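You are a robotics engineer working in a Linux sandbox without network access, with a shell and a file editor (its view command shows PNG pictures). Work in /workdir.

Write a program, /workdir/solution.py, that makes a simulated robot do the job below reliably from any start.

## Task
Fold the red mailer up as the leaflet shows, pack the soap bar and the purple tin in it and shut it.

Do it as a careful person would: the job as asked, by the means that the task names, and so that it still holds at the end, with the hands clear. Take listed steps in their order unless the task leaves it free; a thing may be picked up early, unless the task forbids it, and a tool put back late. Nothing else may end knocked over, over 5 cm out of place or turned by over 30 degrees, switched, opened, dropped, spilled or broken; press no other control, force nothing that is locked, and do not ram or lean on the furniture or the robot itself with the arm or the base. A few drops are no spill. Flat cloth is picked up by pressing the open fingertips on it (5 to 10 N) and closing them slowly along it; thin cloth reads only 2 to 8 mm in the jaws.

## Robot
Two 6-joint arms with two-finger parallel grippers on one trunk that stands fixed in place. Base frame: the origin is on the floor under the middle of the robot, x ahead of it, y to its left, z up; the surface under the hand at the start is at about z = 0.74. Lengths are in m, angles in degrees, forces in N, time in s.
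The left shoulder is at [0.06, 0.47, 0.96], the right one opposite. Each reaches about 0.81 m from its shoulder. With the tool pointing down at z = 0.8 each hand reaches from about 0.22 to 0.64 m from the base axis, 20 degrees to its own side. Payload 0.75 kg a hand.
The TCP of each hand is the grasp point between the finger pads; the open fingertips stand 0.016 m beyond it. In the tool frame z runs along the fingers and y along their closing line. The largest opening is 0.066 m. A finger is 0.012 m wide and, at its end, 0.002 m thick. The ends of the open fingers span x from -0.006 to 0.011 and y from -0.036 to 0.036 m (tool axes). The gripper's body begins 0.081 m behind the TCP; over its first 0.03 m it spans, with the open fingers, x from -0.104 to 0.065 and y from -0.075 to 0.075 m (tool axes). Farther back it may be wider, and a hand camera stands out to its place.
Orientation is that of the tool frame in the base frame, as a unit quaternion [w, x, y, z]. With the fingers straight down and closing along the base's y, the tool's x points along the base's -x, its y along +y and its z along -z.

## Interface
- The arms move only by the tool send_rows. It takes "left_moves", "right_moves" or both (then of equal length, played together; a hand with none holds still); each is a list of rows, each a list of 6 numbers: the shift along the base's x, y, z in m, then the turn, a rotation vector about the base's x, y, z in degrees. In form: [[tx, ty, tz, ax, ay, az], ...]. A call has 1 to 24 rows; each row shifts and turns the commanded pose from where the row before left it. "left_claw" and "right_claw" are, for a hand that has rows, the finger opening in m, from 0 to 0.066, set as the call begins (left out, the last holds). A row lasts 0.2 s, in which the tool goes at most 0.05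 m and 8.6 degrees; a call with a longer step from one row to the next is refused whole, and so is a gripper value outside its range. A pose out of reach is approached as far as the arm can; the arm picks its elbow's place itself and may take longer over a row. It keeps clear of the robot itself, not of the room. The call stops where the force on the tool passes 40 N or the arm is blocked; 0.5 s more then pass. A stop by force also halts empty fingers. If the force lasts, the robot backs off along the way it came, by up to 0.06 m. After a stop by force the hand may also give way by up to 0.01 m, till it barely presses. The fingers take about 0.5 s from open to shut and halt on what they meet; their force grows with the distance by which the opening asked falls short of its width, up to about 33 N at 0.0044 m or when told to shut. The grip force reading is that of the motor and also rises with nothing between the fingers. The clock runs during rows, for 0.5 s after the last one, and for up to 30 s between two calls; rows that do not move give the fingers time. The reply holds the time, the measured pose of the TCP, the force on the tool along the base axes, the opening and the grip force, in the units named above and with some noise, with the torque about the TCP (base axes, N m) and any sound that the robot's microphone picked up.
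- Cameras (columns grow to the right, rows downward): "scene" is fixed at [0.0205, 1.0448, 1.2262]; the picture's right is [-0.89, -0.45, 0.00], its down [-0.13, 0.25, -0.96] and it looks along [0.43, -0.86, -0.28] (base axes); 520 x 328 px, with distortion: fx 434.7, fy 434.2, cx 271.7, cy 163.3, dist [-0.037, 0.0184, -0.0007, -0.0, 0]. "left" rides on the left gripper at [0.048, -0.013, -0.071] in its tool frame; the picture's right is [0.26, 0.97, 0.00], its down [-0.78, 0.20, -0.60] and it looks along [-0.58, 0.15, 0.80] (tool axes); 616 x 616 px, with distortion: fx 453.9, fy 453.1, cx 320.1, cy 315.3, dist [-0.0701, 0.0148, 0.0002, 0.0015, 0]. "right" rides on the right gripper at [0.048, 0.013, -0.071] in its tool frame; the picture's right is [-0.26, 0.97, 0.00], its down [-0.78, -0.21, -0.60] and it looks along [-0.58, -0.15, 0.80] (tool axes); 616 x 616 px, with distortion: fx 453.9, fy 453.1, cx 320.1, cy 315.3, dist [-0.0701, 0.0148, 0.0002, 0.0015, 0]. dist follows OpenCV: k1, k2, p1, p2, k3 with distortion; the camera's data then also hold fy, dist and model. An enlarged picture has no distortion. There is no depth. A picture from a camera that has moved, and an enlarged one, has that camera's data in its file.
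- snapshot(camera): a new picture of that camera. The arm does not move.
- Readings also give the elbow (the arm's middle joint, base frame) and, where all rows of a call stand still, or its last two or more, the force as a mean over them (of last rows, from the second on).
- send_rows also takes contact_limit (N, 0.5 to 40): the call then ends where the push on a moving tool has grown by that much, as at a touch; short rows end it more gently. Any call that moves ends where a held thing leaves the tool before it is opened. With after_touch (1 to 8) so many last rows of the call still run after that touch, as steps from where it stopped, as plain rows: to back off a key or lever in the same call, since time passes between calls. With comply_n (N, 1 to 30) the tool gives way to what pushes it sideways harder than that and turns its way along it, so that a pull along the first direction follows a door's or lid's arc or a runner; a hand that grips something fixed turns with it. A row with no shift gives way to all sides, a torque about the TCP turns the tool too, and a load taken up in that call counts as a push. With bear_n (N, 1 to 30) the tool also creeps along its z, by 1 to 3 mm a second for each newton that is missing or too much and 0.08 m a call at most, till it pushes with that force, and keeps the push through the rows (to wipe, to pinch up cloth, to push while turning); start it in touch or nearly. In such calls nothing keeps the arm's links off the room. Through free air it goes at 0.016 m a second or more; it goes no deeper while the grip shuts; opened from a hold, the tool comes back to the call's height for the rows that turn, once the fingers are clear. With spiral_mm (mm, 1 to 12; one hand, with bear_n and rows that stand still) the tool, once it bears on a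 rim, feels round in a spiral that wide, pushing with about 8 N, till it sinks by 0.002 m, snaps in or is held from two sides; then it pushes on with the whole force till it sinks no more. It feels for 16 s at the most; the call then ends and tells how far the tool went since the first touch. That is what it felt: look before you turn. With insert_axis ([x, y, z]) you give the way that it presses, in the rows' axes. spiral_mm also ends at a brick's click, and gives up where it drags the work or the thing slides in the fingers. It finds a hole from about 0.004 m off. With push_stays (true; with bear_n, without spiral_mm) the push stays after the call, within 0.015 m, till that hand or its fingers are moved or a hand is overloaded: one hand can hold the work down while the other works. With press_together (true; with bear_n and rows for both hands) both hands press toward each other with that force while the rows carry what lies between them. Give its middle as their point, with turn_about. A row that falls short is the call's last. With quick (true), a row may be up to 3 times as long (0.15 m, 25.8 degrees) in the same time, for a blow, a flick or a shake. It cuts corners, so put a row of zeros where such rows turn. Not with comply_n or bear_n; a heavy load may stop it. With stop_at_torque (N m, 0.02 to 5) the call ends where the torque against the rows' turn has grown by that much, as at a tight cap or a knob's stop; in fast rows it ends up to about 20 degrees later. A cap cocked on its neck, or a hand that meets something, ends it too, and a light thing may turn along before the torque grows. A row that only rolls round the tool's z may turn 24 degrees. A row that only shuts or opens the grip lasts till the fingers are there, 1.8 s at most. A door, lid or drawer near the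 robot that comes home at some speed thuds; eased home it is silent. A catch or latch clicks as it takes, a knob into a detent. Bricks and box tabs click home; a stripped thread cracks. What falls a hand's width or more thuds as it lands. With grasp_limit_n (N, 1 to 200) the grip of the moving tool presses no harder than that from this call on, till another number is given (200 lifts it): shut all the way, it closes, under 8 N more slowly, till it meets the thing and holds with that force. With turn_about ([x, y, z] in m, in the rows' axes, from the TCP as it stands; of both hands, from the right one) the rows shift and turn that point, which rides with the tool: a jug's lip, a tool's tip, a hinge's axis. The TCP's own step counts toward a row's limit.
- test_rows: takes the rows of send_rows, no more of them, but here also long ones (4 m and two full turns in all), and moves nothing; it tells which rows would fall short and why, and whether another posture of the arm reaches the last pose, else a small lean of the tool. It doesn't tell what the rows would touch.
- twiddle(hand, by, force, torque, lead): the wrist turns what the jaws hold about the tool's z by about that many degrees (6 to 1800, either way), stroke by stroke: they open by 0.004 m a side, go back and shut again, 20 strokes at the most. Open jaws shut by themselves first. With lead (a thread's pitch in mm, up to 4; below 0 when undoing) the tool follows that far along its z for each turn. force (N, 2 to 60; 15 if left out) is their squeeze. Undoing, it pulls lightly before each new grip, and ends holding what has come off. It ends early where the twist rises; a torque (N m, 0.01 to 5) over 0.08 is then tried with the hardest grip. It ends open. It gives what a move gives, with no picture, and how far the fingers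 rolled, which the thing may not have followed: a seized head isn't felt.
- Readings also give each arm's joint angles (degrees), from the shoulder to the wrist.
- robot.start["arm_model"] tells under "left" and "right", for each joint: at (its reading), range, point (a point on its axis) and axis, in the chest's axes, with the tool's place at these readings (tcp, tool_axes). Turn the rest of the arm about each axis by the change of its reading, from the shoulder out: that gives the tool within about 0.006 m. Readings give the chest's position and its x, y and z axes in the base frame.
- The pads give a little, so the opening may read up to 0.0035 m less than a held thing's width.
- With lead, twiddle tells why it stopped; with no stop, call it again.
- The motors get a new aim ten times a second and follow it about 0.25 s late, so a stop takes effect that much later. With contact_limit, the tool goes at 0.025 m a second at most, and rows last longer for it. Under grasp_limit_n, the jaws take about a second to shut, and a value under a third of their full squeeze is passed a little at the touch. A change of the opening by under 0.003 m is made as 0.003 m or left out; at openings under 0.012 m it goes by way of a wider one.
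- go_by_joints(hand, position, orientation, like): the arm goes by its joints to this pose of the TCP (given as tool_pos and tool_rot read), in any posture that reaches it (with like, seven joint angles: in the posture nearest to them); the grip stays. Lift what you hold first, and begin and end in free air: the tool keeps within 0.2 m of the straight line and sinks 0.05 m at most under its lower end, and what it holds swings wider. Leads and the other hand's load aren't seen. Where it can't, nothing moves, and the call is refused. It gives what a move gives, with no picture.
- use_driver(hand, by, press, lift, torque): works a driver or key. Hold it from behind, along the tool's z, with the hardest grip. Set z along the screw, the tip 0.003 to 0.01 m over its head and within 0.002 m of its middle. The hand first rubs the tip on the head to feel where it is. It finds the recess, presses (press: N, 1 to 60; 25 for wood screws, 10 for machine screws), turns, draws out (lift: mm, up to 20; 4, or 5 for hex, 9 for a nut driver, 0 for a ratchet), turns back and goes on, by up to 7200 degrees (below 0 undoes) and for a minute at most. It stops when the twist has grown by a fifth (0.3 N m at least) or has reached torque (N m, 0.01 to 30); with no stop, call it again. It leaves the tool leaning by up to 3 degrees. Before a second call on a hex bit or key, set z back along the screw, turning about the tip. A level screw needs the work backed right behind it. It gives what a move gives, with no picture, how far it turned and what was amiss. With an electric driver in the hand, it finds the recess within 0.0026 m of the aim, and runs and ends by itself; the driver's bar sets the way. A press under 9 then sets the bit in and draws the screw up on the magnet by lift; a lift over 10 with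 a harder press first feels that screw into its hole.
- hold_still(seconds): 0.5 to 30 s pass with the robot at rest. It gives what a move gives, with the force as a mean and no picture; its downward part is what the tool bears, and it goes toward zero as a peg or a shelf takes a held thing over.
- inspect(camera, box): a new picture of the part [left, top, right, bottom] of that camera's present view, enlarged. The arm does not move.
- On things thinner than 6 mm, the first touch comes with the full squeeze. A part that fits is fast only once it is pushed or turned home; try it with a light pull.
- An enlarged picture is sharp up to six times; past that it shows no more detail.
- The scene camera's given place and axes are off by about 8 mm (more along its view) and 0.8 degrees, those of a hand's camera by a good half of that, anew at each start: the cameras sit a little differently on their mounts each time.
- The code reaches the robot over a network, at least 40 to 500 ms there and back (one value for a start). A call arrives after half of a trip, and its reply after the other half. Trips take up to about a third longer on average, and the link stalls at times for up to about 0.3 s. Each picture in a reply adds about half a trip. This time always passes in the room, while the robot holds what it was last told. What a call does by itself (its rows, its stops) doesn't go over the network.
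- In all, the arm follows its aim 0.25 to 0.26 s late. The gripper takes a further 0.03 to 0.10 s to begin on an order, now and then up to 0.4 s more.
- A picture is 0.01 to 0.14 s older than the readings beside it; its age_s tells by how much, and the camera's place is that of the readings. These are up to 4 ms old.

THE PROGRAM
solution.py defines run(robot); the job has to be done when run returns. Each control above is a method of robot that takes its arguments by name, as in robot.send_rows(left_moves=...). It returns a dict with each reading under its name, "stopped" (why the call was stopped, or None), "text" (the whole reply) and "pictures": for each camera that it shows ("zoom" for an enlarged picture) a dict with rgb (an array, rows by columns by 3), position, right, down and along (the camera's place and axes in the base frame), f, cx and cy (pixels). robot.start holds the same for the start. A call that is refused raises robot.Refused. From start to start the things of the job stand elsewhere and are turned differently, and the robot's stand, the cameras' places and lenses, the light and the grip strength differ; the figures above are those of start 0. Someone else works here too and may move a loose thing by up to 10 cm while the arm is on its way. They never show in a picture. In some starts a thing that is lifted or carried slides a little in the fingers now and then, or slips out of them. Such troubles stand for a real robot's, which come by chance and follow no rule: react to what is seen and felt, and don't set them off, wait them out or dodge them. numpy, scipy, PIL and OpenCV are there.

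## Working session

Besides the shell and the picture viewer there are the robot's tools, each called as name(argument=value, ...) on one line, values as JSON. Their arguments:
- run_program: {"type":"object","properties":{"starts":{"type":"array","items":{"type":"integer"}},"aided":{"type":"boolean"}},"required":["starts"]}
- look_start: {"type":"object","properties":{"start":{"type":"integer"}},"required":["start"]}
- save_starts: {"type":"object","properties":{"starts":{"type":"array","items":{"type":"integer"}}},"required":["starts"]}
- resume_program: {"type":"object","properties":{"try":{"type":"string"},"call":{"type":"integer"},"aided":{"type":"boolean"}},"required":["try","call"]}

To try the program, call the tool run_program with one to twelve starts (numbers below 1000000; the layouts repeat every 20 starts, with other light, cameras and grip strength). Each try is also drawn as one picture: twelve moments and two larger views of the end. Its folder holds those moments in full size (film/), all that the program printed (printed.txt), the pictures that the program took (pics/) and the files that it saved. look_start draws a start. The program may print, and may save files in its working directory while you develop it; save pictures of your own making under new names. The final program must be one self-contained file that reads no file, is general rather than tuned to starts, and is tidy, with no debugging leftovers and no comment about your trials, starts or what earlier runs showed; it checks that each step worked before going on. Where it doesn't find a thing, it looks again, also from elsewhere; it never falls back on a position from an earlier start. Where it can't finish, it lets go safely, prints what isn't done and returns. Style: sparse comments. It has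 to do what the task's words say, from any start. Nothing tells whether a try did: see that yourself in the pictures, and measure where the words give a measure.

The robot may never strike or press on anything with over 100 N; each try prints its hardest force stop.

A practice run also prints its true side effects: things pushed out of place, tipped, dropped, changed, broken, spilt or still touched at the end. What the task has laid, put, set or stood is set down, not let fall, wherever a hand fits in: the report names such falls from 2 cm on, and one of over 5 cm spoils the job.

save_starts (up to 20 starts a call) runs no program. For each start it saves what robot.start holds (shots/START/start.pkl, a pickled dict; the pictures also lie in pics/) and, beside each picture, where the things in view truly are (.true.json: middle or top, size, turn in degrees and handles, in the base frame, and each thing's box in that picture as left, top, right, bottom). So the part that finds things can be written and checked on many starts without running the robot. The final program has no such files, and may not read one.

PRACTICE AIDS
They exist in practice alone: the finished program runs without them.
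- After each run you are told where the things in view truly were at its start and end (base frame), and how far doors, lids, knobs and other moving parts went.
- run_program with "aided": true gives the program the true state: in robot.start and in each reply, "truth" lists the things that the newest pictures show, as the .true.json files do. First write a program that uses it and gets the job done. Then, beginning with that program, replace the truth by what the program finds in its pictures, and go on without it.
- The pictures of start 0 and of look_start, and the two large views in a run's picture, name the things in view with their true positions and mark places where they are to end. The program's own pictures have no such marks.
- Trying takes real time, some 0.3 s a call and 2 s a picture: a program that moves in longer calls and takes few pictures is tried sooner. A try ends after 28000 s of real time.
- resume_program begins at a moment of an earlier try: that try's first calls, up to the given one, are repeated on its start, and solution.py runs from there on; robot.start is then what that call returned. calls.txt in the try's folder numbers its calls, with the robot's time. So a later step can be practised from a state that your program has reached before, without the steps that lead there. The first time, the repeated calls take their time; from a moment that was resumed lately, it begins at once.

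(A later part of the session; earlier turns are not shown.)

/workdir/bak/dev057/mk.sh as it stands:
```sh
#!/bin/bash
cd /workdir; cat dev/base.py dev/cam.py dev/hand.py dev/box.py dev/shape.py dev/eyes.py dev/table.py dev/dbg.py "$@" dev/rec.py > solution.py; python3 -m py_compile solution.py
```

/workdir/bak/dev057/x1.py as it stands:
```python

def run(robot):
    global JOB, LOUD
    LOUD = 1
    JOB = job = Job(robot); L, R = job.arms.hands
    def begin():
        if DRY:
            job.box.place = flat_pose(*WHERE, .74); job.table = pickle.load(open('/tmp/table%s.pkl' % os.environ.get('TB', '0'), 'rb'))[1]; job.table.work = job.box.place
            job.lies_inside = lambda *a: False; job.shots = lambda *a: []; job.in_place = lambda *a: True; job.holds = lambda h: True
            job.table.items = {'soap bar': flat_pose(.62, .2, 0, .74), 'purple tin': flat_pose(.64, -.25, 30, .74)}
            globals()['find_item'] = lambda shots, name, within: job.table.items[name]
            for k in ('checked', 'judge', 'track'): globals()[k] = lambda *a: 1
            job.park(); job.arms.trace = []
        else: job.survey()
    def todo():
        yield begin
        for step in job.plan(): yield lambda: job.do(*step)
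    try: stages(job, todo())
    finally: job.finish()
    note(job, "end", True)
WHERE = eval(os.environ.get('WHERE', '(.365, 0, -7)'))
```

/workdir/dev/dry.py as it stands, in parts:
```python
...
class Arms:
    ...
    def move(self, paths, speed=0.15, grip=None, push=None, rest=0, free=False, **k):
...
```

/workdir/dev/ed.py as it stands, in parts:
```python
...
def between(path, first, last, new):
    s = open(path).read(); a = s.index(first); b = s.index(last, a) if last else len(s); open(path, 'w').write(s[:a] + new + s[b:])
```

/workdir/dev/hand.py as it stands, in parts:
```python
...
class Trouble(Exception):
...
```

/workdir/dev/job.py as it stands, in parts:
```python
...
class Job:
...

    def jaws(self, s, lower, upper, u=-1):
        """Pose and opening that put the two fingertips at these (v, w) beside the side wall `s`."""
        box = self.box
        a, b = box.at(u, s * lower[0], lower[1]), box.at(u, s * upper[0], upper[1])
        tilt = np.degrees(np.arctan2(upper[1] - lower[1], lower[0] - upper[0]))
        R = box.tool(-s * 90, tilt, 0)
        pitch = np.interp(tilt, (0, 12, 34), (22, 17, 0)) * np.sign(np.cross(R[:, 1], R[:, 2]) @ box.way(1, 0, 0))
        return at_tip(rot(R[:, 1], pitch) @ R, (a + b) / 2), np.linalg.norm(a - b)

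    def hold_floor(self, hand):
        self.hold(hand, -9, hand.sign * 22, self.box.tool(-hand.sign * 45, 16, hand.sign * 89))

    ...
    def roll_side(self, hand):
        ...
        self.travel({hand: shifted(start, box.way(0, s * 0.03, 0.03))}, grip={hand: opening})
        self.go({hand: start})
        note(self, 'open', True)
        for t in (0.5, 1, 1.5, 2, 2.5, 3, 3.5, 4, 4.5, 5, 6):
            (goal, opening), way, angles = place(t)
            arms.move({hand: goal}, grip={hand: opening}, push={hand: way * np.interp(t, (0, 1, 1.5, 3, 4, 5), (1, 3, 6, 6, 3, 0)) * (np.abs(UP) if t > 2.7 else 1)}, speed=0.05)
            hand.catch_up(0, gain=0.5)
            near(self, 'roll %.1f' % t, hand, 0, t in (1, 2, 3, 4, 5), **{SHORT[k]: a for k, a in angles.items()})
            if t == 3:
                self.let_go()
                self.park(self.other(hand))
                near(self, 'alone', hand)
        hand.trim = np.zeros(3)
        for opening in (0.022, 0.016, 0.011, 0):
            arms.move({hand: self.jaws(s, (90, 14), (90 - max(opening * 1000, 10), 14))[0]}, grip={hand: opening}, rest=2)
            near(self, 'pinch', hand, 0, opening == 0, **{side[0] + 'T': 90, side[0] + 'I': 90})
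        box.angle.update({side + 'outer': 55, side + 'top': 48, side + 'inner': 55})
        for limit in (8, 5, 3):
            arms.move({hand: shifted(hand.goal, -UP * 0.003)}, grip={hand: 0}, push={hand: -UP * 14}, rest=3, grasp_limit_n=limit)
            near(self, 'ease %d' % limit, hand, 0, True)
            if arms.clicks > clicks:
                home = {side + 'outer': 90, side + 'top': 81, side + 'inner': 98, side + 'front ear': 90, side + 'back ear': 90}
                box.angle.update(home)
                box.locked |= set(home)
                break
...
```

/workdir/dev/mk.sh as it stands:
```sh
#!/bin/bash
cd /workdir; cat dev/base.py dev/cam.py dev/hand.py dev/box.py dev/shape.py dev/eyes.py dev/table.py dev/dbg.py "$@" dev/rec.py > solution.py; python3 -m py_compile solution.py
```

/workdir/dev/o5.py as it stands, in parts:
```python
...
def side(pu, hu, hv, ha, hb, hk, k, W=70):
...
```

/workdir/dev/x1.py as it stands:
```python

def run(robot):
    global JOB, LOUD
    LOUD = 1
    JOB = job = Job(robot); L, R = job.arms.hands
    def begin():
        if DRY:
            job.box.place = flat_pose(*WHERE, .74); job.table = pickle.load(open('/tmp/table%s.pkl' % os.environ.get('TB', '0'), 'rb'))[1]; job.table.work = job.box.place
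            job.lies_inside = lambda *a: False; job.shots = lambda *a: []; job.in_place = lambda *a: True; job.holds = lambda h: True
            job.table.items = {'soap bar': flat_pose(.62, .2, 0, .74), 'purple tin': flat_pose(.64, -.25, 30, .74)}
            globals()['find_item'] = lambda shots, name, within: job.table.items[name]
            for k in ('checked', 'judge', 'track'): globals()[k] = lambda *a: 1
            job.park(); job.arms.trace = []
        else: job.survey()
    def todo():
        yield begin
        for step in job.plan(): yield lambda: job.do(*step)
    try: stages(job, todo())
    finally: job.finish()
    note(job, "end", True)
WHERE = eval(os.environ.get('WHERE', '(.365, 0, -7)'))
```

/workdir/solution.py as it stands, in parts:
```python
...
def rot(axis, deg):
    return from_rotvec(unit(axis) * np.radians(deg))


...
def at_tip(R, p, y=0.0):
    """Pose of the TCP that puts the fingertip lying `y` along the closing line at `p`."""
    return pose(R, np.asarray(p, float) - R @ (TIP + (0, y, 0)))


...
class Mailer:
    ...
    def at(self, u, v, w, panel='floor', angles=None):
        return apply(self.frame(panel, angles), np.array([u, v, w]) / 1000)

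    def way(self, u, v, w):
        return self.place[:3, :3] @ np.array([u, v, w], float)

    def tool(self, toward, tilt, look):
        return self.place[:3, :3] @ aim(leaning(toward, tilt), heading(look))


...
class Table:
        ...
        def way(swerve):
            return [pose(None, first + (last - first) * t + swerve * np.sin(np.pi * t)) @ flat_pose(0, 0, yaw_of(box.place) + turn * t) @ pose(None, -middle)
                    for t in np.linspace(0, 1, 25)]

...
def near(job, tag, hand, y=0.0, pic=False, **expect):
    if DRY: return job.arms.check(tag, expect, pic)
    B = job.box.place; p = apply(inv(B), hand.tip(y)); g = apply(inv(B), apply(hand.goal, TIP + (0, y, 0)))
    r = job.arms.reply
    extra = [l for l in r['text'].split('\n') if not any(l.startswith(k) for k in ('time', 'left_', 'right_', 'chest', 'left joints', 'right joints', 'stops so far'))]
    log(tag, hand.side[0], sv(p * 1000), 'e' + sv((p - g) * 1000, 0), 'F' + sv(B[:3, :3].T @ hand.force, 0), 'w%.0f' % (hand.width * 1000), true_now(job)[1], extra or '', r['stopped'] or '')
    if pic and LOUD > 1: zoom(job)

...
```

```bash
cd /workdir && ls /tmp/table*.pkl; TB=0 UPTO=17 python3 dev/dry.py dev/job.py dev/x1.py 14 roll alone pinch 2>&1 | cut -c1-230 | head -40; sed 's/if t == 3:/if t == 4.5:/' dev/job.py > dev/job_t.py;  TB=0 UPTO=17 python3 dev/dry.py dev/job_t.py dev/x1.py 14 roll alone 2>&1 | cut -c1-200 | grep -E "roll [34]|alone"; rm dev/job_t.py
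```

```text
/tmp/table0.pkl
/tmp/table18.pkl
/tmp/table2.pkl
/tmp/table29.pkl
/tmp/table7.pkl
/tmp/table8.pkl
-- 14 lock the left wall 
roll 0.5   l[lI-1] l table 18 rail-@1.0; r body 10 rail-lid@0.3 | q [24, 41, 112, 93, 60, -60]
roll 1.0   l[lI-2] l table 21 rail-@0.3; r body 10 rail-lid@0.3 | q [29, 40, 110, 94, 56, -56]
roll 1.5   l[lI-0] l body 27 rail-lW@1.0; r body 10 rail-lid@1.0 | q [31, 39, 109, 91, 52, -51]
roll 2.0   l[lO+4 lI-0] l body 24 rail-lW@1.0; r body 10 rail-lid@1.0 | q [32, 37, 108, 87, 48, -46]
roll 2.5   l[lFe+5 lBe+5 lO+3 lI-1] l body 22 block-lW@1.0; r body 10 rail-lid@0.5 | q [35, 36, 106, 77, 42, -36]
roll 3.0   l[lFe+4 lBe+4 lO+2 lT+4 lI-0] l body 13 block-lW@1.0; r body 10 rail-lid@1.0 | q [37, 35, 105, 68, 39, -25]
alone      l[lFe+4 lBe+4 lO+2 lT+4 lI-0] l body 13 block-lW@0.0; r body 10 rail-lid@0.0 | q [31, -1, 115, 14, 60, -50]
roll 3.5   l[lFe+4 lBe+5 lO+1 lT+5 lI-0] l body 4 block-lW@1.0 | q [42, 33, 102, 44, 32, 1]
roll 4.0   l[lFe+4 lBe+5 lO+1 lI-1] l body 6 block-lW@0.3; l dq -15 -@1.0 | q [50, 32, 102, 5, 26, 41]
roll 4.5   l[lFe+4 lBe+5 lO+1 lI-1] l body 7 block-lid@1.0 | q [53, 33, 101, -7, 26, 53]
roll 5.0   l[lFe+4 lBe+5 lO+1 lI-1] l body -2 block-lid@1.0 | q [55, 34, 99, -16, 29, 62]
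roll 6.0   l[lFe+4 lBe+5 lO+1 lI-1] l body -7 block-lid@1.0 | q [56, 36, 98, -22, 30, 67]
pinch      l[lFe+2 lBe+2 lO-2 lT+4 lI+4] l body -4 block-lid@0.5 | q [58, 38, 96, -30, 36, 74]
pinch      l[lFe+4 lBe+4 lO+0 lT+4] l body -0 block-lid@1.0 | q [58, 37, 96, -30, 36, 74]
pinch      l[lFe+4 lBe+4 lO+0 lT+4 lI+1] l body -0 block-lid@1.0 | q [58, 37, 97, -30, 36, 74]
pinch      l[lFe-2 lBe-1 lO-5 lT-1 lI-5] l body -0 block-lid@1.0 | q [58, 37, 97, -30, 35, 74]
-- 15 raise the right flap 
-- 16 stand the right wall 
-- 17 lock the right wall 
roll 0.5   r[rI-1] l body 10 rail-lid@0.3; r table 18 rail-@1.0 | q [30, 36, 128, 119, 56, -74]
roll 1.0   r[rI-2] l body 10 rail-lid@0.3; r table 21 rail-@0.3 | q [35, 35, 123, 120, 50, -69]
roll 1.5   r[rI-0] l body 10 rail-lid@1.0; r body 27 rail-rW@1.0 | q [36, 34, 122, 117, 44, -65]
roll 2.0   r[rO+4 rI-0] l body 10 rail-lid@1.0; r body 24 rail-rW@1.0 | q [38, 32, 120, 113, 39, -59]
roll 2.5   r[rFe+5 rBe+5 rO+3 rI-1] l body 10 rail-lid@0.5; r body 22 block-rW@1.0 | q [40, 31, 118, 102, 31, -46]
roll 3.0   r[rFe+4 rBe+4 rO+2 rT+4 rI-0] l body 10 rail-lid@1.0; r body 13 block-rW@1.0; r dq -15 -@1.0 | q [42, 30, 115, 88, 26, -31]
alone      r[rFe+4 rBe+4 rO+2 rT+4 rI-0] l body 10 rail-lid@0.0; r body 13 block-rW@0.0; r dq -15 -@0.0 | q [31, -1, 115, 14, 60, -50]
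roll 3.5   r[rFe+4 rBe+5 rO+1 rT+5 rI-0] r body 4 block-rW@1.0; r dq -18 -@1.0 | q [47, 29, 110, 44, 20, 16]
roll 4.0   r[rFe+4 rBe+5 rO+1 rI-1] r body 6 block-rW@0.3; r dq -21 -@0.3 | q [55, 30, 104, -11, 25, 73]
roll 4.5   r[rFe+4 rBe+5 rO+1 rI-1] r body 7 block-lid@1.0 | q [57, 32, 102, -20, 29, 82]
roll 5.0   r[rFe+4 rBe+5 rO+1 rI-1] r body -2 block-lid@1.0 | q [59, 34, 100, -25, 33, 86]
roll 6.0   r[rFe+4 rBe+5 rO+1 rI-1] r body -7 block-lid@1.0 | q [60, 37, 97, -27, 36, 89]
pinch      r[rFe+2 rBe+2 rO-2 rT+4 rI+4] r body -4 block-lid@0.5 | q [62, 39, 94, -30, 44, 90]
pinch      r[rFe+4 rBe+4 rO+0 rT+4] r body -0 block-lid@1.0 | q [62, 38, 94, -31, 43, 90]
pinch      r[rFe+4 rBe+4 rO+0 rT+4 rI+1] r body -0 block-lid@1.0 | q [61, 38, 95, -31, 43, 90]
pinch      r[rFe-2 rBe-1 rO-5 rT-1 rI-5] r body -0 block-lid@1.0 | q [61, 38, 95, -31, 43, 90]
roll 3.0   l[lFe+4 lBe+4 lO+2 lT+4 lI-0] l body 13 block-lW@1.0; r body 10 rail-lid@1.0 | q [37, 35, 105, 68, 39, -25]
roll 3.5   l[lFe+4 lBe+5 lO+1 lT+5 lI-0] l body 4 block-lW@1.0; r body 10 rail-lid@0.3 | q [42, 33, 102, 44, 32, 1]
roll 4.0   l[lFe+4 lBe+5 lO+1 lI-1] l body 6 block-lW@0.3; r body 10 rail-lid@0.3; hands 16 rail-cam@1.0; l dq -15 -@1.0 | q [50, 32, 102, 5, 26, 41]
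roll 4.5   l[lFe+4 lBe+5 lO+1 lI-1] l body 7 block-lid@1.0; r body 10 rail-lid@1.0; hands 4 rail-cam@1.0 | q [53, 33, 101, -7, 26, 53]
alone      l[lFe+4 lBe+5 lO+1 lI-1] l body 7 block-lid@0.0; r body 10 rail-lid@0.0; hands 1 rail-cam@0.0 | q [31, -1, 115, 14, 60, -50]
roll 3.0   r[rFe+4 rBe+4 rO+2 rT+4 rI-0] l body 10 rail-lid@1.0; r body 13 block-rW@1.0; r dq -15 -@1.0 | q [42, 30, 115, 88, 26, -31]
roll 3.5   r[rFe+4 rBe+5 rO+1 rT+5 rI-0] l body 10 rail-lid@0.3; r body 4 block-rW@1.0; r dq -18 -@1.0 | q [47, 29, 110, 44, 20, 16]
roll 4.0   r[rFe+4 rBe+5 rO+1 rI-1] l body 10 rail-lid@0.3; r body 6 block-rW@0.3; r dq -21 -@0.3; hands 16 cam-rail@1.0 | q [55, 30, 104, -11, 25, 73]
roll 4.5   r[rFe+4 rBe+5 rO+1 rI-1] l body 10 rail-lid@1.0; r body 7 block-lid@1.0; hands 4 cam-rail@1.0 | q [57, 32, 102, -20, 29, 82]
alone      r[rFe+4 rBe+5 rO+1 rI-1] l body 10 rail-lid@0.0; r body 7 block-lid@0.0; hands 1 cam-rail@0.1 | q [31, -1, 115, 14, 60, -50]
```

```bash
cd /workdir && grep -h -A2 -E "roll 6.0" runs/05[67]_*/log.txt | grep -E "roll 6" | cut -c1-130
```

```text
354: roll 6.0 l (-0.7 76.8 12.6) e(0 1 -1) F(-2 2 4) w31 box (-0 4) -1.0 lid=-1 lI=58  
440: roll 6.0 r (3.5 -73.5 20.9) e(5 2 7) F(-2 -8 12) w32 box (-0 1) 2.1 B=88 rI=52  
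431: roll 6.0 l (-0.6 75.4 12.4) e(0 0 -1) F(-3 4 1) w33 box (-0 1) -0.6 lI=58  
514: roll 6.0 r (2.8 -75.2 19.9) e(4 0 6) F(-1 -5 9) w33 box (1 -0) 3.0   
495: roll 6.0 l (-0.4 76.2 13.6) e(1 1 -0) F(-1 3 4) w32 box (1 3) 0.3 lFe=91 lI=55  
581: roll 6.0 r (2.0 -74.5 18.5) e(3 1 5) F(-2 -7 11) w32 box (1 3) 1.9 rI=52  
496: roll 6.0 l (-0.7 76.9 11.6) e(0 2 -2) F(-3 3 4) w32 box (0 3) -0.5 lFe=91 lI=57  
582: roll 6.0 r (3.3 -75.0 19.8) e(4 0 6) F(-3 -6 10) w30 box (2 -1) 0.8 rI=54  
484: roll 6.0 l (-0.5 76.1 12.9) e(0 1 -1) F(-3 1 4) w32 box (0 3) -0.1 lFe=91 lI=56  
551: roll 6.0 r (2.5 -73.7 20.1) e(3 2 6) F(-3 -7 9) w33 box (1 2) 1.5 rI=52  
397: roll 6.0 l (-1.1 75.0 13.5) e(-0 -0 -0) F(-2 2 2) w30 box (0 -1) 0.0 lI=58  
507: roll 6.0 r (3.0 -73.6 20.3) e(4 2 7) F(-2 -8 12) w32 box (1 0) 1.8 rFe=90 rI=53  
441: roll 6.0 l (-2.0 76.3 11.9) e(-1 1 -2) F(-3 4 4) w32 box (0 2) -0.2 lBe=90 lI=56  
530: roll 6.0 r (2.4 -73.1 20.6) e(3 2 7) F(-2 -6 11) w30 box (3 2) 0.2 rI=54  
425: roll 6.0 l (-0.8 76.1 12.7) e(0 1 -1) F(-2 3 3) w31 box (1 2) -0.0 lFe=90 lI=56  
497: roll 6.0 r (2.3 -74.6 19.2) e(3 1 6) F(-3 -6 8) w30 box (0 3) 0.9 rI=54  
429: roll 6.0 l (-1.6 74.9 13.6) e(-1 -1 -0) F(-2 3 4) w31 box (3 -2) -0.3 lI=56  
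509: roll 6.0 r (3.3 -74.0 20.1) e(4 1 6) F(-2 -7 11) w32 box (1 -2) 1.3 rBe=90 rI=53  
527: roll 6.0 l (-1.2 77.5 12.5) e(-0 2 -1) F(-1 3 4) w32 box (1 4) -0.5 F=85 lFe=89  
609: roll 6.0 r (1.0 -74.6 19.0) e(2 1 5) F(-1 -7 8) w32 box (2 -1) -0.9 rI=51  
465: roll 6.0 l (-1.7 77.7 11.0) e(-1 2 -3) F(-1 4 2) w30 box (0 3) -0.7 lFe=89 lI=58  
545: roll 6.0 r (2.6 -73.1 20.2) e(4 2 7) F(-1 -6 9) w32 box (0 -1) 1.9 rI=52  
452: roll 6.0 l (4.4 76.2 19.0) e(5 1 5) F(-3 6 9) w32 box (1 2) -1.0 lI=53  
562: roll 6.0 r (3.6 -73.4 20.9) e(5 2 7) F(-1 -6 10) w32 box (3 3) 1.9   
387: roll 6.0 l (-1.8 75.8 12.4) e(-1 0 -1) F(-2 3 3) w32 box (2 2) 0.1 lI=56  
467: roll 6.0 r (2.8 -72.8 20.1) e(4 3 7) F(-2 -8 10) w30 box (0 2) 1.4 rI=54  
446: roll 6.0 l (-1.3 76.7 12.4) e(-0 1 -1) F(-2 4 3) w31 box (-2 3) -0.5 lI=57  
517: roll 6.0 r (3.6 -74.2 20.1) e(5 1 7) F(-1 -5 10) w32 box (0 2) 1.3 rFe=89 rBe=89 rI=52  
411: roll 6.0 l (-0.0 76.4 13.3) e(1 1 -0) F(-1 2 1) w30 box (2 2) -0.4 lFe=89 lI=57  
487: roll 6.0 r (2.7 -74.3 20.3) e(4 1 7) F(-1 -6 8) w32 box (-1 2) 3.2 rI=53  
425: roll 6.0 l (-0.4 76.6 12.5) e(1 1 -1) F(-1 4 2) w32 box (2 2) -0.7 lFe=89 lI=56  
509: roll 6.0 r (3.9 -74.4 20.5) e(5 1 7) F(-2 -7 11) w32 box (1 -0) 1.6 rFe=90 rI=52  
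498: roll 6.0 l (-0.8 77.0 12.0) e(0 2 -2) F(-2 3 3) w32 box (0 4) -1.0 lFe=89 lI=57  
567: roll 6.0 r (4.2 -74.5 20.7) e(5 1 7) F(-1 -5 11) w33 box (3 0) 0.1   
427: roll 6.0 l (-1.1 76.1 11.1) e(-0 1 -2) F(-1 3 4) w32 box (0 3) -0.1 lFe=90 lO=89 lI=57  
507: roll 6.0 r (3.2 -71.9 19.2) e(4 3 6) F(-1 -6 10) w32 box (1 4) 1.5 rFe=90 rO=89  
444: roll 6.0 l (-1.4 76.3 10.2) e(-0 1 -3) F(-1 1 2) w30 box (-0 2) -0.3 lFe=92 lI=58  
508: roll 6.0 r (2.9 -74.2 19.7) e(4 1 6) F(-2 -7 10) w31 box (3 2) -0.8 rT=97 rI=58  
494: roll 6.0 l (-0.2 76.2 14.3) e(1 1 1) F(-1 4 4) w32 box (1 5) -0.3   
575: roll 6.0 r (2.5 -73.1 18.9) e(4 2 5) F(-1 -7 11) w31 box (3 3) 0.5 rI=52  
471: roll 6.0 l (-1.2 76.2 12.4) e(-0 1 -1) F(-2 3 3) w32 box (3 3) -0.3 lFe=90  
556: roll 6.0 r (2.7 -72.7 20.0) e(4 3 6) F(-1 -7 9) w32 box (-1 1) 3.8   
458: roll 6.0 l (-1.2 77.1 12.2) e(-0 2 -1) F(-1 3 3) w30 box (-0 2) -0.8 lI=59  
548: roll 6.0 r (2.5 -73.9 20.1) e(3 1 7) F(-2 -7 11) w32 box (2 0) 0.6   
504: roll 6.0 l (-1.3 76.8 10.5) e(-0 1 -3) F(-0 0 2) w31 box (2 1) 0.3 tilt 3 F=86 lI=59  
580: roll 6.0 r (2.4 -75.1 18.6) e(3 0 5) F(-2 -7 8) w31 box (1 -0) 0.5 rFe=91 rI=52  
419: roll 6.0 l (-1.0 76.6 12.2) e(0 1 -1) F(-3 3 4) w30 box (2 1) 0.5 lI=58  
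500: roll 6.0 r (3.7 -73.6 20.3) e(5 2 7) F(-2 -5 10) w32 box (2 2) 1.2 rI=53  
656: roll 6.0 r (4.1 -54.6 44.6) e(5 21 31) F(-1 -1 32) w33 box (2 19) 0.2 rFe=118 rBe=101 rO=91 rT=38 rI=87  
```

```bash
cd /workdir && for s in 24 25 33 38 42 48; do grep -h -B2 -A8 -E "roll 6.0 r" runs/057_start$s/log.txt | cut -c1-140; echo; done; grep -n "BODY" -A3 dev/hand.py | head -20
```

```text
465: roll 4.5 r (-1.9 -74.6 30.4) e(-1 2 0) F(-2 -3 4) w30 box (-0 2) -0.2 rI=45  
466: roll 5.0 r (-1.6 -75.8 25.6) e(-1 1 1) F(-1 -2 3) w30 box (-0 2) -0.2 rI=52  
467: roll 6.0 r (2.8 -72.8 20.1) e(4 3 7) F(-2 -8 10) w30 box (0 2) 1.4 rI=54  
468: pinch r (2.1 -74.7 19.5) e(3 4 5) F(1 -2 8) w23 box (-1 4) 2.6 rT=96 rI=66  
469: pinch r (1.7 -77.1 19.4) e(3 5 5) F(3 5 3) w19 box (-2 3) 2.8 rT=83 rI=83  
471: pinch r (-0.8 -84.1 14.6) e(0 0 1) F(0 -0 4) w12 box (1 -1) -0.1 rO=90 rT=70 rI=107  
472: pinch r (-1.2 -85.4 13.4) e(-0 -0 -1) F(2 6 8) w8 box (1 -0) 0.3 rT=75 rI=106  
473: ease 8 r (-1.1 -85.1 12.9) e(-0 -0 2) F(0 -0 21) w8 box (1 -0) 0.3 rT=78 rI=102  
474: ease 5 r (-1.0 -85.0 12.6) e(0 -0 5) F(-1 -1 23) w8 box (1 -0) 0.3 rT=80 rI=100 ['heard: click, click'] 
476: open r (0.3 -83.5 15.9) e(1 1 2) F(-0 -0 -2) w26 box (2 1) 0.7 F=89 B=89 rI=99  
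477: off | r (-20 -82 82) e(-1 3 -1) F(2 4 -2) w25.5 box (2 1) 0.7   

515: roll 4.5 r (-1.8 -76.0 29.7) e(-1 1 -1) F(-2 -3 2) w30 box (0 1) -0.7 rI=46  
516: roll 5.0 r (-0.8 -75.8 25.7) e(0 1 2) F(-1 -3 4) w30 box (0 1) -0.7 rI=50  
517: roll 6.0 r (3.6 -74.2 20.1) e(5 1 7) F(-1 -5 10) w32 box (0 2) 1.3 rFe=89 rBe=89 rI=52  
518: pinch r (4.0 -75.3 20.2) e(5 4 6) F(1 -2 8) w23 box (2 4) 1.3 rI=62  
520: pinch r (-0.2 -82.9 10.9) e(1 -1 -3) F(0 1 2) w16 box (1 5) 0.7 rO=90 rT=73 rI=106  
521: pinch r (-1.6 -85.7 10.2) e(-1 -1 -4) F(1 4 -2) w11 box (1 -0) 0.7 F=89 B=89 rT=81 rI=98 ['heard: click, click'] 
522: pinch r (-1.5 -85.8 10.4) e(-0 -1 -4) F(1 3 -0) w8 box (2 0) 0.5 rI=99  
523: ease 8 r (-1.8 -85.5 6.7) e(-1 -1 -4) F(2 3 14) w9 box (2 0) 0.3   
525: open r (1.1 -79.4 11.1) e(2 6 3) F(0 1 -2) w25 box (4 4) 0.6 rI=98  
526: off | r (-20 -87 76) e(-1 -2 -2) F(2 4 -1) w24.8 box (4 4) 0.6   
529: LOOK 0.81 (0.385 0.017) -8.7 err (-0 -0) 0.8 rO=90

505: roll 4.5 r (-1.0 -76.3 30.2) e(0 1 0) F(-2 -2 3) w29 box (1 3) 0.6 rFe=92 rI=50  
506: roll 5.0 r (-1.2 -75.8 25.6) e(-0 1 1) F(-1 -2 3) w29 box (1 3) 0.6 rBe=91 rI=54  
507: roll 6.0 r (3.2 -71.9 19.2) e(4 3 6) F(-1 -6 10) w32 box (1 4) 1.5 rFe=90 rO=89  
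509: pinch r (4.5 -73.4 23.1) e(6 6 9) F(3 3 10) w21 box (3 6) 1.7 rFe=89 rBe=89 rT=94 rI=67  
510: pinch r (1.6 -77.6 20.5) e(3 4 7) F(2 4 3) w18 box (-1 4) 2.1 lid=-0 rT=81 rI=87  
512: pinch r (-2.2 -86.4 11.8) e(-1 -2 -2) F(0 1 1) w11 box (-0 -1) 1.7 F=89 B=89 rI=98  
513: pinch r (-2.6 -87.3 10.5) e(-2 -2 -4) F(-1 -0 5) w8 box (-0 -2) 1.8 rO=90 rT=82  
514: ease 8 r (-1.9 -87.8 6.9) e(-1 -3 -4) F(-0 1 15) w9 box (0 -2) 1.5   
516: open r (1.5 -83.7 9.7) e(3 1 2) F(-0 0 -1) w25 box (5 1) 1.1   
517: off | r (-19 -85 73) e(-0 -0 -5) F(3 4 -2) w24.8 box (5 1) 1.1   
520: LOOK 0.80 (0.370 0.003) -7.2 err (-1 -1) -0.1 rO=90

554: roll 4.5 r (-1.2 -77.3 29.8) e(-0 -0 -0) F(-1 -5 4) w30 box (-0 -3) 0.4 rI=44  
555: roll 5.0 r (-0.7 -76.8 25.0) e(0 -0 1) F(-2 -4 3) w29 box (-1 -2) 0.7 rFe=89 rO=89 rI=51  
556: roll 6.0 r (2.7 -72.7 20.0) e(4 3 6) F(-1 -7 9) w32 box (-1 1) 3.8   
557: pinch r (1.6 -74.5 19.2) e(3 5 5) F(1 -3 8) w24 box (-2 3) 5.1 rT=98 rI=63  
559: pinch r (0.1 -78.1 19.1) e(1 4 5) F(1 5 8) w16 box (-2 3) 3.6 rT=76 rI=94  
561: pinch r (-2.1 -85.9 10.0) e(-1 -1 -4) F(-1 -2 1) w11 box (0 -2) 1.7 F=89 B=89 rO=90 rT=81 rI=98  
562: pinch r (-1.9 -86.0 9.8) e(-1 -1 -4) F(0 4 7) w8 box (0 -2) 1.6   
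563: ease 8 r (-2.3 -87.3 5.7) e(-1 -2 -5) F(0 1 14) w9 box (1 -3) 1.0   
565: open r (-0.4 -80.4 10.5) e(1 5 4) F(-0 -0 -1) w25 box (3 3) 0.8 rI=98  
566: off | r (-19 -83 77) e(-0 2 0) F(0 1 -2) w24.8 box (3 3) 0.8   
569: LOOK 0.75 (0.370 0.047) -14.5 err (-0 -1) 0.8 rO=90

546: roll 4.5 r (-1.4 -75.5 30.4) e(-0 1 0) F(-1 -2 3) w29 box (2 2) -0.8 rI=46  
547: roll 5.0 r (-1.2 -76.2 24.3) e(-0 0 0) F(-1 -3 4) w30 box (2 -1) -0.9 rI=50  
548: roll 6.0 r (2.5 -73.9 20.1) e(3 1 7) F(-2 -7 11) w32 box (2 0) 0.6   
549: pinch r (1.6 -74.1 19.4) e(3 5 5) F(-0 -2 8) w23 box (-1 4) 3.4 lid=2 rI=62  
550: pinch r (-0.1 -78.6 19.2) e(1 3 5) F(3 5 3) w20 box (-3 1) 3.5 rT=86 rI=78  
551: pinch r (-0.3 -81.0 19.3) e(1 3 5) F(2 5 3) w12 box (-3 2) 2.9 rO=90 rT=71 rI=105  
552: pinch r (-0.7 -81.8 18.9) e(0 3 5) F(1 3 2) w8 box (2 4) -0.3 rT=75  
553: ease 8 r (-2.9 -85.6 5.7) e(-2 -1 -5) F(1 3 15) w9 box (1 -1) -0.4 F=89 lid=0 rT=82 rI=99 ['heard: click, click'] 
555: open r (-0.9 -82.1 8.3) e(0 3 2) F(-0 -1 -1) w25 box (3 2) -0.2 B=89 rI=98  
556: off | r (-22 -86 72) e(-3 -1 -5) F(2 3 -1) w24.8 box (3 2) -0.2   
559: LOOK 0.79 (0.366 -0.001) -9.2 err (1 -1) 0.2 rO=90

578: roll 4.5 r (-2.9 -75.3 29.6) e(-2 2 -1) F(-1 -2 4) w29 box (-0 2) -0.1 rI=45  
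579: roll 5.0 r (-1.1 -76.2 24.3) e(-0 0 0) F(-1 -3 3) w29 box (0 -1) 0.1 rI=49  
580: roll 6.0 r (2.4 -75.1 18.6) e(3 0 5) F(-2 -7 8) w31 box (1 -0) 0.5 rFe=91 rI=52  
581: pinch r (3.2 -75.3 19.1) e(4 4 5) F(-0 -2 5) w23 box (4 3) -0.3 rFe=89 rO=89 rT=98 rI=63  
583: pinch r (-0.5 -82.3 13.7) e(1 -0 -0) F(1 -2 8) w17 box (2 -1) -0.1 rT=76 rI=95  
585: pinch r (-2.3 -85.3 13.0) e(-1 -1 -1) F(1 2 -2) w11 box (1 -1) 0.3 rT=80 rI=100  
586: pinch r (-2.5 -86.5 12.9) e(-1 -1 -1) F(2 5 0) w8 box (1 -2) -0.0 F=89 rT=81 ['heard: click, click'] 
587: ease 8 r (-3.0 -87.2 5.3) e(-2 -2 -6) F(1 3 13) w9 box (1 -2) 0.2 B=89  
589: open r (-0.0 -82.5 8.1) e(1 2 2) F(-0 -1 -1) w25 box (5 1) 0.1 rI=98  
590: off | r (-20 -86 72) e(-1 -1 -4) F(3 4 -1) w24.8 box (5 1) 0.1   
593: LOOK 0.71 (0.371 0.000) -7.6 err (-0 -0) 0.2 rO=90

8:BODY = [((-37, 33), (-75, 75), (-100, -72)), ((-110, -30), (-22, 22), (-137, -90)),
9-        ((33, 65), (-28, 28), (-95, -68)), ((-33, 33), (-33, 33), (-240, -100))]
10-
11-
--
90:        return [apply(self.pose(), part) for part in list(finger_hulls(self.width, 4)) + [lattice(spans, 999) for spans in BODY]]
91-
92-    def route(self, poses):
93-        """Straight lines for the fingertip, with the wrist turning the way that its stops allow."""
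```

```bash
cd /workdir && python3 - <<'E'
import sys; sys.path.insert(0,'dev'); from ed import *
p='dev/job.py'
between(p,"    def jaws(self","    def hold_floor(",'''    def jaws(self, s, lower, upper, lean=25.5):
        """Pose and opening that put the fingertips at these (v, w) beside the side wall `s`, the hand leaning clear of the lid."""
        box = self.box
        a, b = box.at(-1, s * lower[0], lower[1]), box.at(-1, s * upper[0], upper[1])
        tilt = np.degrees(np.arctan2(upper[1] - lower[1], lower[0] - upper[0]))
        R = box.tool(-s * 90, tilt, 0)
        pitch = np.interp(tilt, (0, 12, 34), (lean, lean - 6.5, 0)) * np.sign(np.cross(R[:, 1], R[:, 2]) @ box.way(1, 0, 0))
        return at_tip(rot(R[:, 1], pitch) @ R, (a + b) / 2), np.linalg.norm(a - b)

''')
sub(p,"            if t == 3:\n","            if t == (3 if self.tries == 1 else 4):\n")
between(p,"        for opening in (0.022, 0.016, 0.011, 0):","        box.angle.update({side + 'outer': 55",'''        for again in range(3):
            if again:
                arms.move({hand: goal}, grip={hand: opening}, rest=2)
            for width, lean in ((22, 25.5), (16, 25.5), (11, 24), (0, 22.5)):
                arms.move({hand: self.jaws(s, (90, 14 - again), (90 - max(width, 10), 14 - again), lean)[0]}, grip={hand: width / 1000}, rest=2)
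                near(self, 'pinch', hand, 0, width == 0, **{side[0] + 'T': 90, side[0] + 'I': 90})
            if hand.width < 0.014:
                break
''')
E
TB=0 UPTO=17 python3 dev/dry.py dev/job.py dev/x1.py 14 roll alone pinch ease 2>&1 | cut -c1-200 | grep -E "roll [456]|pinch|ease|Err"; dev/mk.sh dev/job.py dev/x1.py; echo "057_start49 482" > dev/resume.txt; grep -n "def run" -A12 solution.py | tail -32 | head -5; cat dev/xhead.py | head -20; ls runs/057_start49/ck4*
```

```text
roll 4.0   l[lFe+4 lBe+5 lO+1 lI-1] l body 7 block-lW@0.3; l dq -17 -@1.0 | q [51, 31, 103, 2, 24, 44]
roll 4.5   l[lFe+4 lBe+5 lO+1 lI-1] l body 9 block-lid@1.0 | q [53, 32, 102, -12, 24, 58]
roll 5.0   l[lFe+4 lBe+5 lO+1 lI-1] l body 3 block-lid@1.0 | q [55, 34, 101, -22, 27, 68]
roll 6.0   l[lFe+4 lBe+5 lO+1 lI-1] l body 0 block-lid@1.0 | q [57, 36, 100, -29, 28, 75]
pinch      l[lFe+2 lBe+2 lO-2 lT+4 lI+4] l body 4 block-lid@0.5 | q [60, 37, 98, -37, 34, 82]
pinch      l[lFe+4 lBe+4 lO+0 lT+4] l body 9 block-lid@1.0 | q [59, 37, 98, -37, 34, 82]
pinch      l[lFe+4 lBe+4 lO+0 lT+4 lI+1] l body 5 block-lid@1.0 | q [59, 37, 98, -34, 34, 78]
pinch      l[lFe-2 lBe-1 lO-5 lT-1 lI-5] l body 1 block-lid@1.0 | q [58, 37, 97, -31, 35, 75]
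ease 8     l[lFe-2 lBe-1 lO+3 lI-31] l body 1 block-lid@1.0 | q [58, 37, 97, -31, 35, 75]
roll 4.0   r[rFe+4 rBe+5 rO+1 rI-1] r body 7 block-rW@0.3; r dq -23 -@0.3 | q [56, 30, 105, -15, 24, 78]
roll 4.5   r[rFe+4 rBe+5 rO+1 rI-1] r body 9 block-lid@1.0 | q [58, 32, 103, -25, 28, 87]
roll 5.0   r[rFe+4 rBe+5 rO+1 rI-1] r body 3 block-lid@1.0 | q [60, 34, 100, -30, 33, 92]
roll 6.0   r[rFe+4 rBe+5 rO+1 rI-1] r body 0 block-lid@1.0 | q [61, 37, 98, -33, 36, 94]
pinch      r[rFe+2 rBe+2 rO-2 rT+4 rI+4] r body 4 block-lid@0.5 | q [63, 39, 95, -36, 43, 96]
pinch      r[rFe+4 rBe+4 rO+0 rT+4] r body 9 block-lid@1.0 | q [63, 38, 96, -36, 43, 96]
pinch      r[rFe+4 rBe+4 rO+0 rT+4 rI+1] r body 5 block-lid@1.0 | q [62, 38, 96, -34, 43, 94]
pinch      r[rFe-2 rBe-1 rO-5 rT-1 rI-5] r body 1 block-lid@1.0 | q [62, 38, 95, -32, 43, 91]
ease 8     r[rFe-2 rBe-1 rO+3 rI-31] r body 1 block-rW@1.0 | q [62, 38, 95, -32, 42, 92]
2168:def run(robot):
2169-    global JOB, LOUD
2170-    LOUD = 1
2171-    JOB = job = Job(robot); L, R = job.arms.hands
2172-    def begin():

def setup(robot):
    global A, L, R, B
    A = Arms(robot); L, R = A.hands
    L.offset[:] = [0.4, 0.4, 0.1, -0.9, -0.9, 0.8]; R.offset[:] = [0.8, -0.4, 1.3, -1.1, -3.2, 2.2]
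    for h in A.hands: h.goal = h.pose()
    B = flat_pose(0.3629, 0.002, -7.263, 0.74)
    go({h: pose(aim((0, 0, -1), heading(-h.sign * 45)), (0.28, h.sign * 0.33, 1.0)) for h in A.hands}, grip={L: 0, R: 0})
def P(u, v, w): return apply(B, np.array([u, v, w]) / 1000)
def V(u, v, w): return B[:3, :3] @ np.array([u, v, w], float)
def O(to, tilt, look): return B[:3, :3] @ aim(leaning(to, tilt), heading(look))
def go(p, **k): A.move(p, free=True, **k); A.settle(list(p))
def arc(hinge, out, r, a, dz=0):
    return P(*(np.array(hinge) + r * np.cos(np.radians(a)) * np.array(out) + (0, 0, r * np.sin(np.radians(a)) + dz)))
def hold(h, o, u, v, f=12):
    go({h: at_tip(o, P(u, v, 50))}, grip={h: 0}); go({h: at_tip(o, P(u, v, 9))})
    A.move({h: at_tip(o, P(u, v, 3))}, speed=.03, rest=1)
    A.move({}, push={h: (0, 0, -f)}, rest=2); show(A, 'press', B, [h])
runs/057_start49/ck401.pkl
runs/057_start49/ck431.pkl
runs/057_start49/ck467.pkl
runs/057_start49/ck482.pkl
```

```bash
cd /workdir && cat > dev/x6.py <<'E'
_plan = Job.plan
def _short(self):
    for step in _plan(self):
        yield step
        if step[0] == 'lock the right wall': return
Job.plan = _short
E
dev/mk.sh dev/job.py dev/x1.py dev/x6.py
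```

```text
(no output)
```

resume_program(try="057_start49", call=482, aided=true)

```text
start 49: the program ran to its end; ended at 1041 s after 29 calls; force stops 0; side effects: none; picture: runs/058_start49/film.png
truly, at the start (base frame, m): red mailer middle [0.305, -0.104, 0.741], turned -104.0 degrees; soap bar middle [0.49, 0.1, 0.749], turned 6.0 degrees; red mailer inside top [0.309, -0.105, 0.743], turned -104.0 degrees; purple tin middle [0.442, -0.364, 0.749], turned -94.0 degrees; red mailer right back ear middle [0.357, -0.229, 0.741], turned to 0.0 degrees (shut 90.0, open 0.0); red mailer right lid wing middle [0.439, -0.237, 0.741], turned to 0.0 degrees (shut 90.0, open 0.0); red mailer right wall top middle [0.27, -0.247, 0.741], turned to 0.0 degrees (shut 90.0, open 0.0); red mailer right outer wall middle [0.277, -0.217, 0.741], turned to -0.0 degrees (shut 90.0, open 0.0); red mailer right inner wall middle [0.263, -0.276, 0.741], turned to 0.0 degrees (shut 90.0, open 0.0); red mailer back wall middle [0.384, -0.124, 0.741], turned to -0.0 degrees (shut 90.0, open 0.0); red mailer lid middle [0.462, -0.143, 0.741], turned to -0.0 degrees (shut 90.0, open 0.0); red mailer left front ear middle [0.253, 0.02, 0.741], turned to -0.0 degrees (shut 90.0, open 0.0); red mailer left outer wall middle [0.333, 0.008, 0.741], turned to -0.0 degrees (shut 90.0, open 0.0); red mailer right front ear middle [0.201, -0.19, 0.741], turned to -0.0 degrees (shut 90.0, open 0.0); red mailer left wall top middle [0.34, 0.038, 0.741], turned to 0.0 degrees (shut 90.0, open 0.0); red mailer left inner wall middle [0.347, 0.068, 0.741], turned to 0.0 degrees (shut 90.0, open 0.0)
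truly, at the end (base frame, m): red mailer middle [0.348, -0.012, 0.741], turned -96.0 degrees; soap bar middle [0.593, 0.161, 0.749], turned 0.0 degrees; red mailer inside top [0.352, -0.013, 0.743], turned -96.0 degrees; purple tin middle [0.442, -0.364, 0.749], turned -94.0 degrees; red mailer right lid wing middle [0.394, -0.114, 0.85], turned to 0.4 degrees (shut 90.0, open 0.0); red mailer left lid wing middle [0.413, 0.079, 0.85], turned to 0.1 degrees (shut 90.0, open 0.0); red mailer right wall top middle [0.34, -0.097, 0.797], turned to 80.6 degrees (shut 90.0, open 0.0); red mailer left wall top middle [0.356, 0.072, 0.797], turned to 80.4 degrees (shut 90.0, open 0.0); red mailer right outer wall middle [0.339, -0.101, 0.769], turned to 89.6 degrees (shut 90.0, open 0.0); red mailer right inner wall middle [0.34, -0.094, 0.771], turned to 98.6 degrees (shut 90.0, open 0.0); red mailer right back ear middle [0.37, -0.1, 0.768], turned to 89.5 degrees (shut 90.0, open 0.0); red mailer right front ear middle [0.309, -0.094, 0.768], turned to 89.5 degrees (shut 90.0, open 0.0); red mailer tuck flap middle [0.405, -0.018, 0.925], turned to 0.0 degrees (shut 90.0, open 0.0); red mailer left outer wall middle [0.356, 0.076, 0.769], turned to 89.6 degrees (shut 90.0, open 0.0); red mailer left front ear middle [0.326, 0.075, 0.768], turned to 89.5 degrees (shut 90.0, open 0.0); red mailer left inner wall middle [0.356, 0.069, 0.771], turned to 98.8 degrees (shut 90.0, open 0.0)
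truly, parts that move: red mailer right back ear turns from 90 (shut) to 0 (open) degrees: 0 at the start, -31.9 to 154.7 on the way, 89.5 at the end; red mailer right lid wing turns from 90 (shut) to 0 (open) degrees: 0 at the start, -22.8 to 57.1 on the way, 0.4 at the end; red mailer right wall top turns from 90 (shut) to 0 (open) degrees: 0 at the start, -0.2 to 98.2 on the way, 80.6 at the end; red mailer right outer wall turns from 90 (shut) to 0 (open) degrees: -0 at the start, -0 to 90.6 on the way, 89.6 at the end; red mailer right inner wall turns from 90 (shut) to 0 (open) degrees: 0 at the start, 0 to 108.9 on the way, 98.6 at the end; red mailer back wall turns from 90 (shut) to 0 (open) degrees: -0 at the start, -0 to 149.1 on the way, 89 at the end; red mailer lid turns from 90 (shut) to 0 (open) degrees: -0 at the start, -0.1 to 6.1 on the way, -0.1 at the end; red mailer left front ear turns from 90 (shut) to 0 (open) degrees: -0 at the start, -26.4 to 161.6 on the way, 89.5 at the end
```

```bash
cd /workdir && cut -c1-150 runs/058_start49/log.txt | tail -28
```

```text
482: STEP lock the right wall 
484: go | r (-0 -153 37) e(1 0 1) F(-2 -2 2) w36.5   
484: open | l (-10 25 5) e(-0 2 -0) F(-3 4 21) w0.0 | r (-0 -153 37) e(1 0 1) F(-2 -2 2) w36.5 box (1 1) 0.2   
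485: roll 0.5 r (-0.3 -123.4 48.2) e(1 -0 -0) F(-2 -2 2) w44 box (1 1) 0.2 rO=66  
486: roll 1.0 r (-1.2 -91.6 54.3) e(-0 -1 0) F(0 -3 -3) w40 box (1 1) 0.2 rO=90 rT=6 rI=25  
487: roll 1.5 r (-1.1 -87.5 52.2) e(-0 -1 -0) F(-1 -6 0) w40 box (1 1) 0.2 rBe=93 rT=18 rI=38  
488: roll 2.0 r (-0.8 -82.8 50.6) e(0 -0 1) F(0 -4 1) w36 box (1 1) 0.2 rT=38 rI=39  
489: roll 2.5 r (-0.8 -80.9 48.3) e(0 0 2) F(0 -1 2) w33 box (1 1) 0.3 rT=56  
490: roll 3.0 r (-0.2 -79.4 45.8) e(1 1 3) F(-0 -1 2) w28 box (1 1) 0.3 rBe=92 rT=74  
494: alone r (-0.4 -77.6 48.0) e(1 3 5) F(0 0 2) w28 box (1 2) 0.3 rT=72 rI=34  
495: roll 3.5 r (-2.1 -77.5 41.3) e(-1 2 2) F(1 0 1) w27 box (1 2) 0.3 rFe=93 rO=88 rT=94  
496: roll 4.0 r (-3.8 -77.1 34.2) e(-3 1 -2) F(-1 -1 5) w27 box (1 2) 0.3 rFe=90 rBe=90 rT=98 rI=46  
497: roll 4.5 r (-1.8 -77.2 29.2) e(-1 -0 -1) F(-2 -3 4) w28 box (2 -0) 0.6 rI=50  
498: roll 5.0 r (-0.6 -78.0 24.8) e(0 -1 1) F(-1 -4 4) w28 box (2 -2) 0.7 rI=54  
499: roll 6.0 r (-0.5 -77.0 11.9) e(0 -2 -2) F(-1 -4 2) w31 box (2 -3) 0.7 rI=57  
500: pinch r (-2.7 -79.5 13.5) e(-2 -1 -1) F(-1 -3 2) w24 box (1 -2) 0.0 rT=91 rI=72  
502: pinch r (-2.4 -82.6 10.8) e(-1 -1 -3) F(-1 -2 1) w16 box (1 1) 0.4 rO=90 rT=70 rI=109  
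503: pinch r (-2.0 -82.6 11.5) e(-1 2 -3) F(0 2 -2) w11 box (1 1) 0.5   
504: pinch r (-2.0 -84.0 12.7) e(-1 1 -1) F(-0 0 0) w8 box (0 0) 0.3 rT=73 rI=107  
505: ease 8 r (-2.7 -84.7 6.9) e(-2 0 -4) F(0 3 14) w9 box (0 -0) 0.3 F=89 rT=80 rI=100 ['heard: click, click'] 
507: open r (-0.5 -83.2 7.9) e(1 2 0) F(-0 -1 -1) w25 box (2 1) 0.5 B=89 rI=99  
508: off | r (-21 -85 75) e(-2 0 -3) F(2 4 -2) w24.9 box (2 1) 0.3   
511: LOOK 0.80 (0.354 -0.013) -5.8 err (1 1) -0.1 rO=90
511: ==== ck 17 lock the right wall t=1039 cpu=1
511: end box (1 1) -0.1   
```

```bash
cd /workdir && cat > dev/x7.py <<'E'
_near = near; _once = []
def near(job, tag, *a, **k):
    _near(job, tag, *a, **k)
    if tag == 'roll 6.0' and not _once:
        _once.append(1); raise Trouble('sabotage')
E
dev/mk.sh dev/job.py dev/x1.py dev/x6.py dev/x7.py
```

```text
(no output)
```

resume_program(try="057_start49", call=482, aided=true)

```text
start 49: the program ran to its end; ended at 1136 s after 76 calls; force stops 0; side effects: none; picture: runs/059_start49/film.png
truly, at the start (base frame, m): red mailer middle [0.305, -0.104, 0.741], turned -104.0 degrees; soap bar middle [0.49, 0.1, 0.749], turned 6.0 degrees; red mailer inside top [0.309, -0.105, 0.743], turned -104.0 degrees; purple tin middle [0.442, -0.364, 0.749], turned -94.0 degrees; red mailer right back ear middle [0.357, -0.229, 0.741], turned to 0.0 degrees (shut 90.0, open 0.0); red mailer right lid wing middle [0.439, -0.237, 0.741], turned to 0.0 degrees (shut 90.0, open 0.0); red mailer right wall top middle [0.27, -0.247, 0.741], turned to 0.0 degrees (shut 90.0, open 0.0); red mailer right outer wall middle [0.277, -0.217, 0.741], turned to -0.0 degrees (shut 90.0, open 0.0); red mailer right inner wall middle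 [0.263, -0.276, 0.741], turned to 0.0 degrees (shut 90.0, open 0.0); red mailer back wall middle [0.384, -0.124, 0.741], turned to -0.0 degrees (shut 90.0, open 0.0); red mailer lid middle [0.462, -0.143, 0.741], turned to -0.0 degrees (shut 90.0, open 0.0); red mailer left front ear middle [0.253, 0.02, 0.741], turned to -0.0 degrees (shut 90.0, open 0.0); red mailer left outer wall middle [0.333, 0.008, 0.741], turned to -0.0 degrees (shut 90.0, open 0.0); red mailer right front ear middle [0.201, -0.19, 0.741], turned to -0.0 degrees (shut 90.0, open 0.0); red mailer left wall top middle [0.34, 0.038, 0.741], turned to 0.0 degrees (shut 90.0, open 0.0); red mailer left inner wall middle [0.347, 0.068, 0.741], turned to 0.0 degrees (shut 90.0, open 0.0)
truly, at the end (base frame, m): red mailer middle [0.346, -0.012, 0.741], turned -97.0 degrees; soap bar middle [0.593, 0.161, 0.749], turned 0.0 degrees; red mailer inside top [0.35, -0.013, 0.743], turned -97.0 degrees; purple tin middle [0.442, -0.364, 0.749], turned -94.0 degrees; red mailer right lid wing middle [0.391, -0.115, 0.85], turned to 0.4 degrees (shut 90.0, open 0.0); red mailer left lid wing middle [0.413, 0.078, 0.85], turned to 0.1 degrees (shut 90.0, open 0.0); red mailer right wall top middle [0.337, -0.097, 0.797], turned to 80.6 degrees (shut 90.0, open 0.0); red mailer left wall top middle [0.356, 0.072, 0.797], turned to 80.4 degrees (shut 90.0, open 0.0); red mailer right outer wall middle [0.336, -0.1, 0.769], turned to 89.6 degrees (shut 90.0, open 0.0); red mailer right back ear middle [0.367, -0.1, 0.768], turned to 89.5 degrees (shut 90.0, open 0.0); red mailer right inner wall middle [0.337, -0.093, 0.771], turned to 98.5 degrees (shut 90.0, open 0.0); red mailer right front ear middle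 [0.306, -0.093, 0.768], turned to 89.5 degrees (shut 90.0, open 0.0); red mailer tuck flap middle [0.403, -0.019, 0.925], turned to 0.0 degrees (shut 90.0, open 0.0); red mailer left outer wall middle [0.356, 0.076, 0.769], turned to 89.6 degrees (shut 90.0, open 0.0); red mailer left front ear middle [0.326, 0.076, 0.768], turned to 89.5 degrees (shut 90.0, open 0.0); red mailer left inner wall middle [0.356, 0.068, 0.771], turned to 98.7 degrees (shut 90.0, open 0.0)
truly, parts that move: red mailer right back ear turns from 90 (shut) to 0 (open) degrees: 0 at the start, 0 to 93.3 on the way, 89.5 at the end; red mailer right lid wing turns from 90 (shut) to 0 (open) degrees: 0 at the start, 0 to 0.4 on the way, 0.4 at the end; red mailer right wall top turns from 90 (shut) to 0 (open) degrees: 0 at the start, 0 to 98.2 on the way, 80.6 at the end; red mailer right outer wall turns from 90 (shut) to 0 (open) degrees: -0 at the start, -0 to 90.6 on the way, 89.6 at the end; red mailer right inner wall turns from 90 (shut) to 0 (open) degrees: 0 at the start, 0 to 108.8 on the way, 98.5 at the end; red mailer back wall turns from 90 (shut) to 0 (open) degrees: -0 at the start, -0 to 89.2 on the way, 89.2 at the end; red mailer lid turns from 90 (shut) to 0 (open) degrees: -0 at the start, -0.5 to 0.3 on the way, -0.2 at the end; red mailer left front ear turns from 90 (shut) to 0 (open) degrees: -0 at the start, -0 to 89.5 on the way, 89.5 at the end
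```

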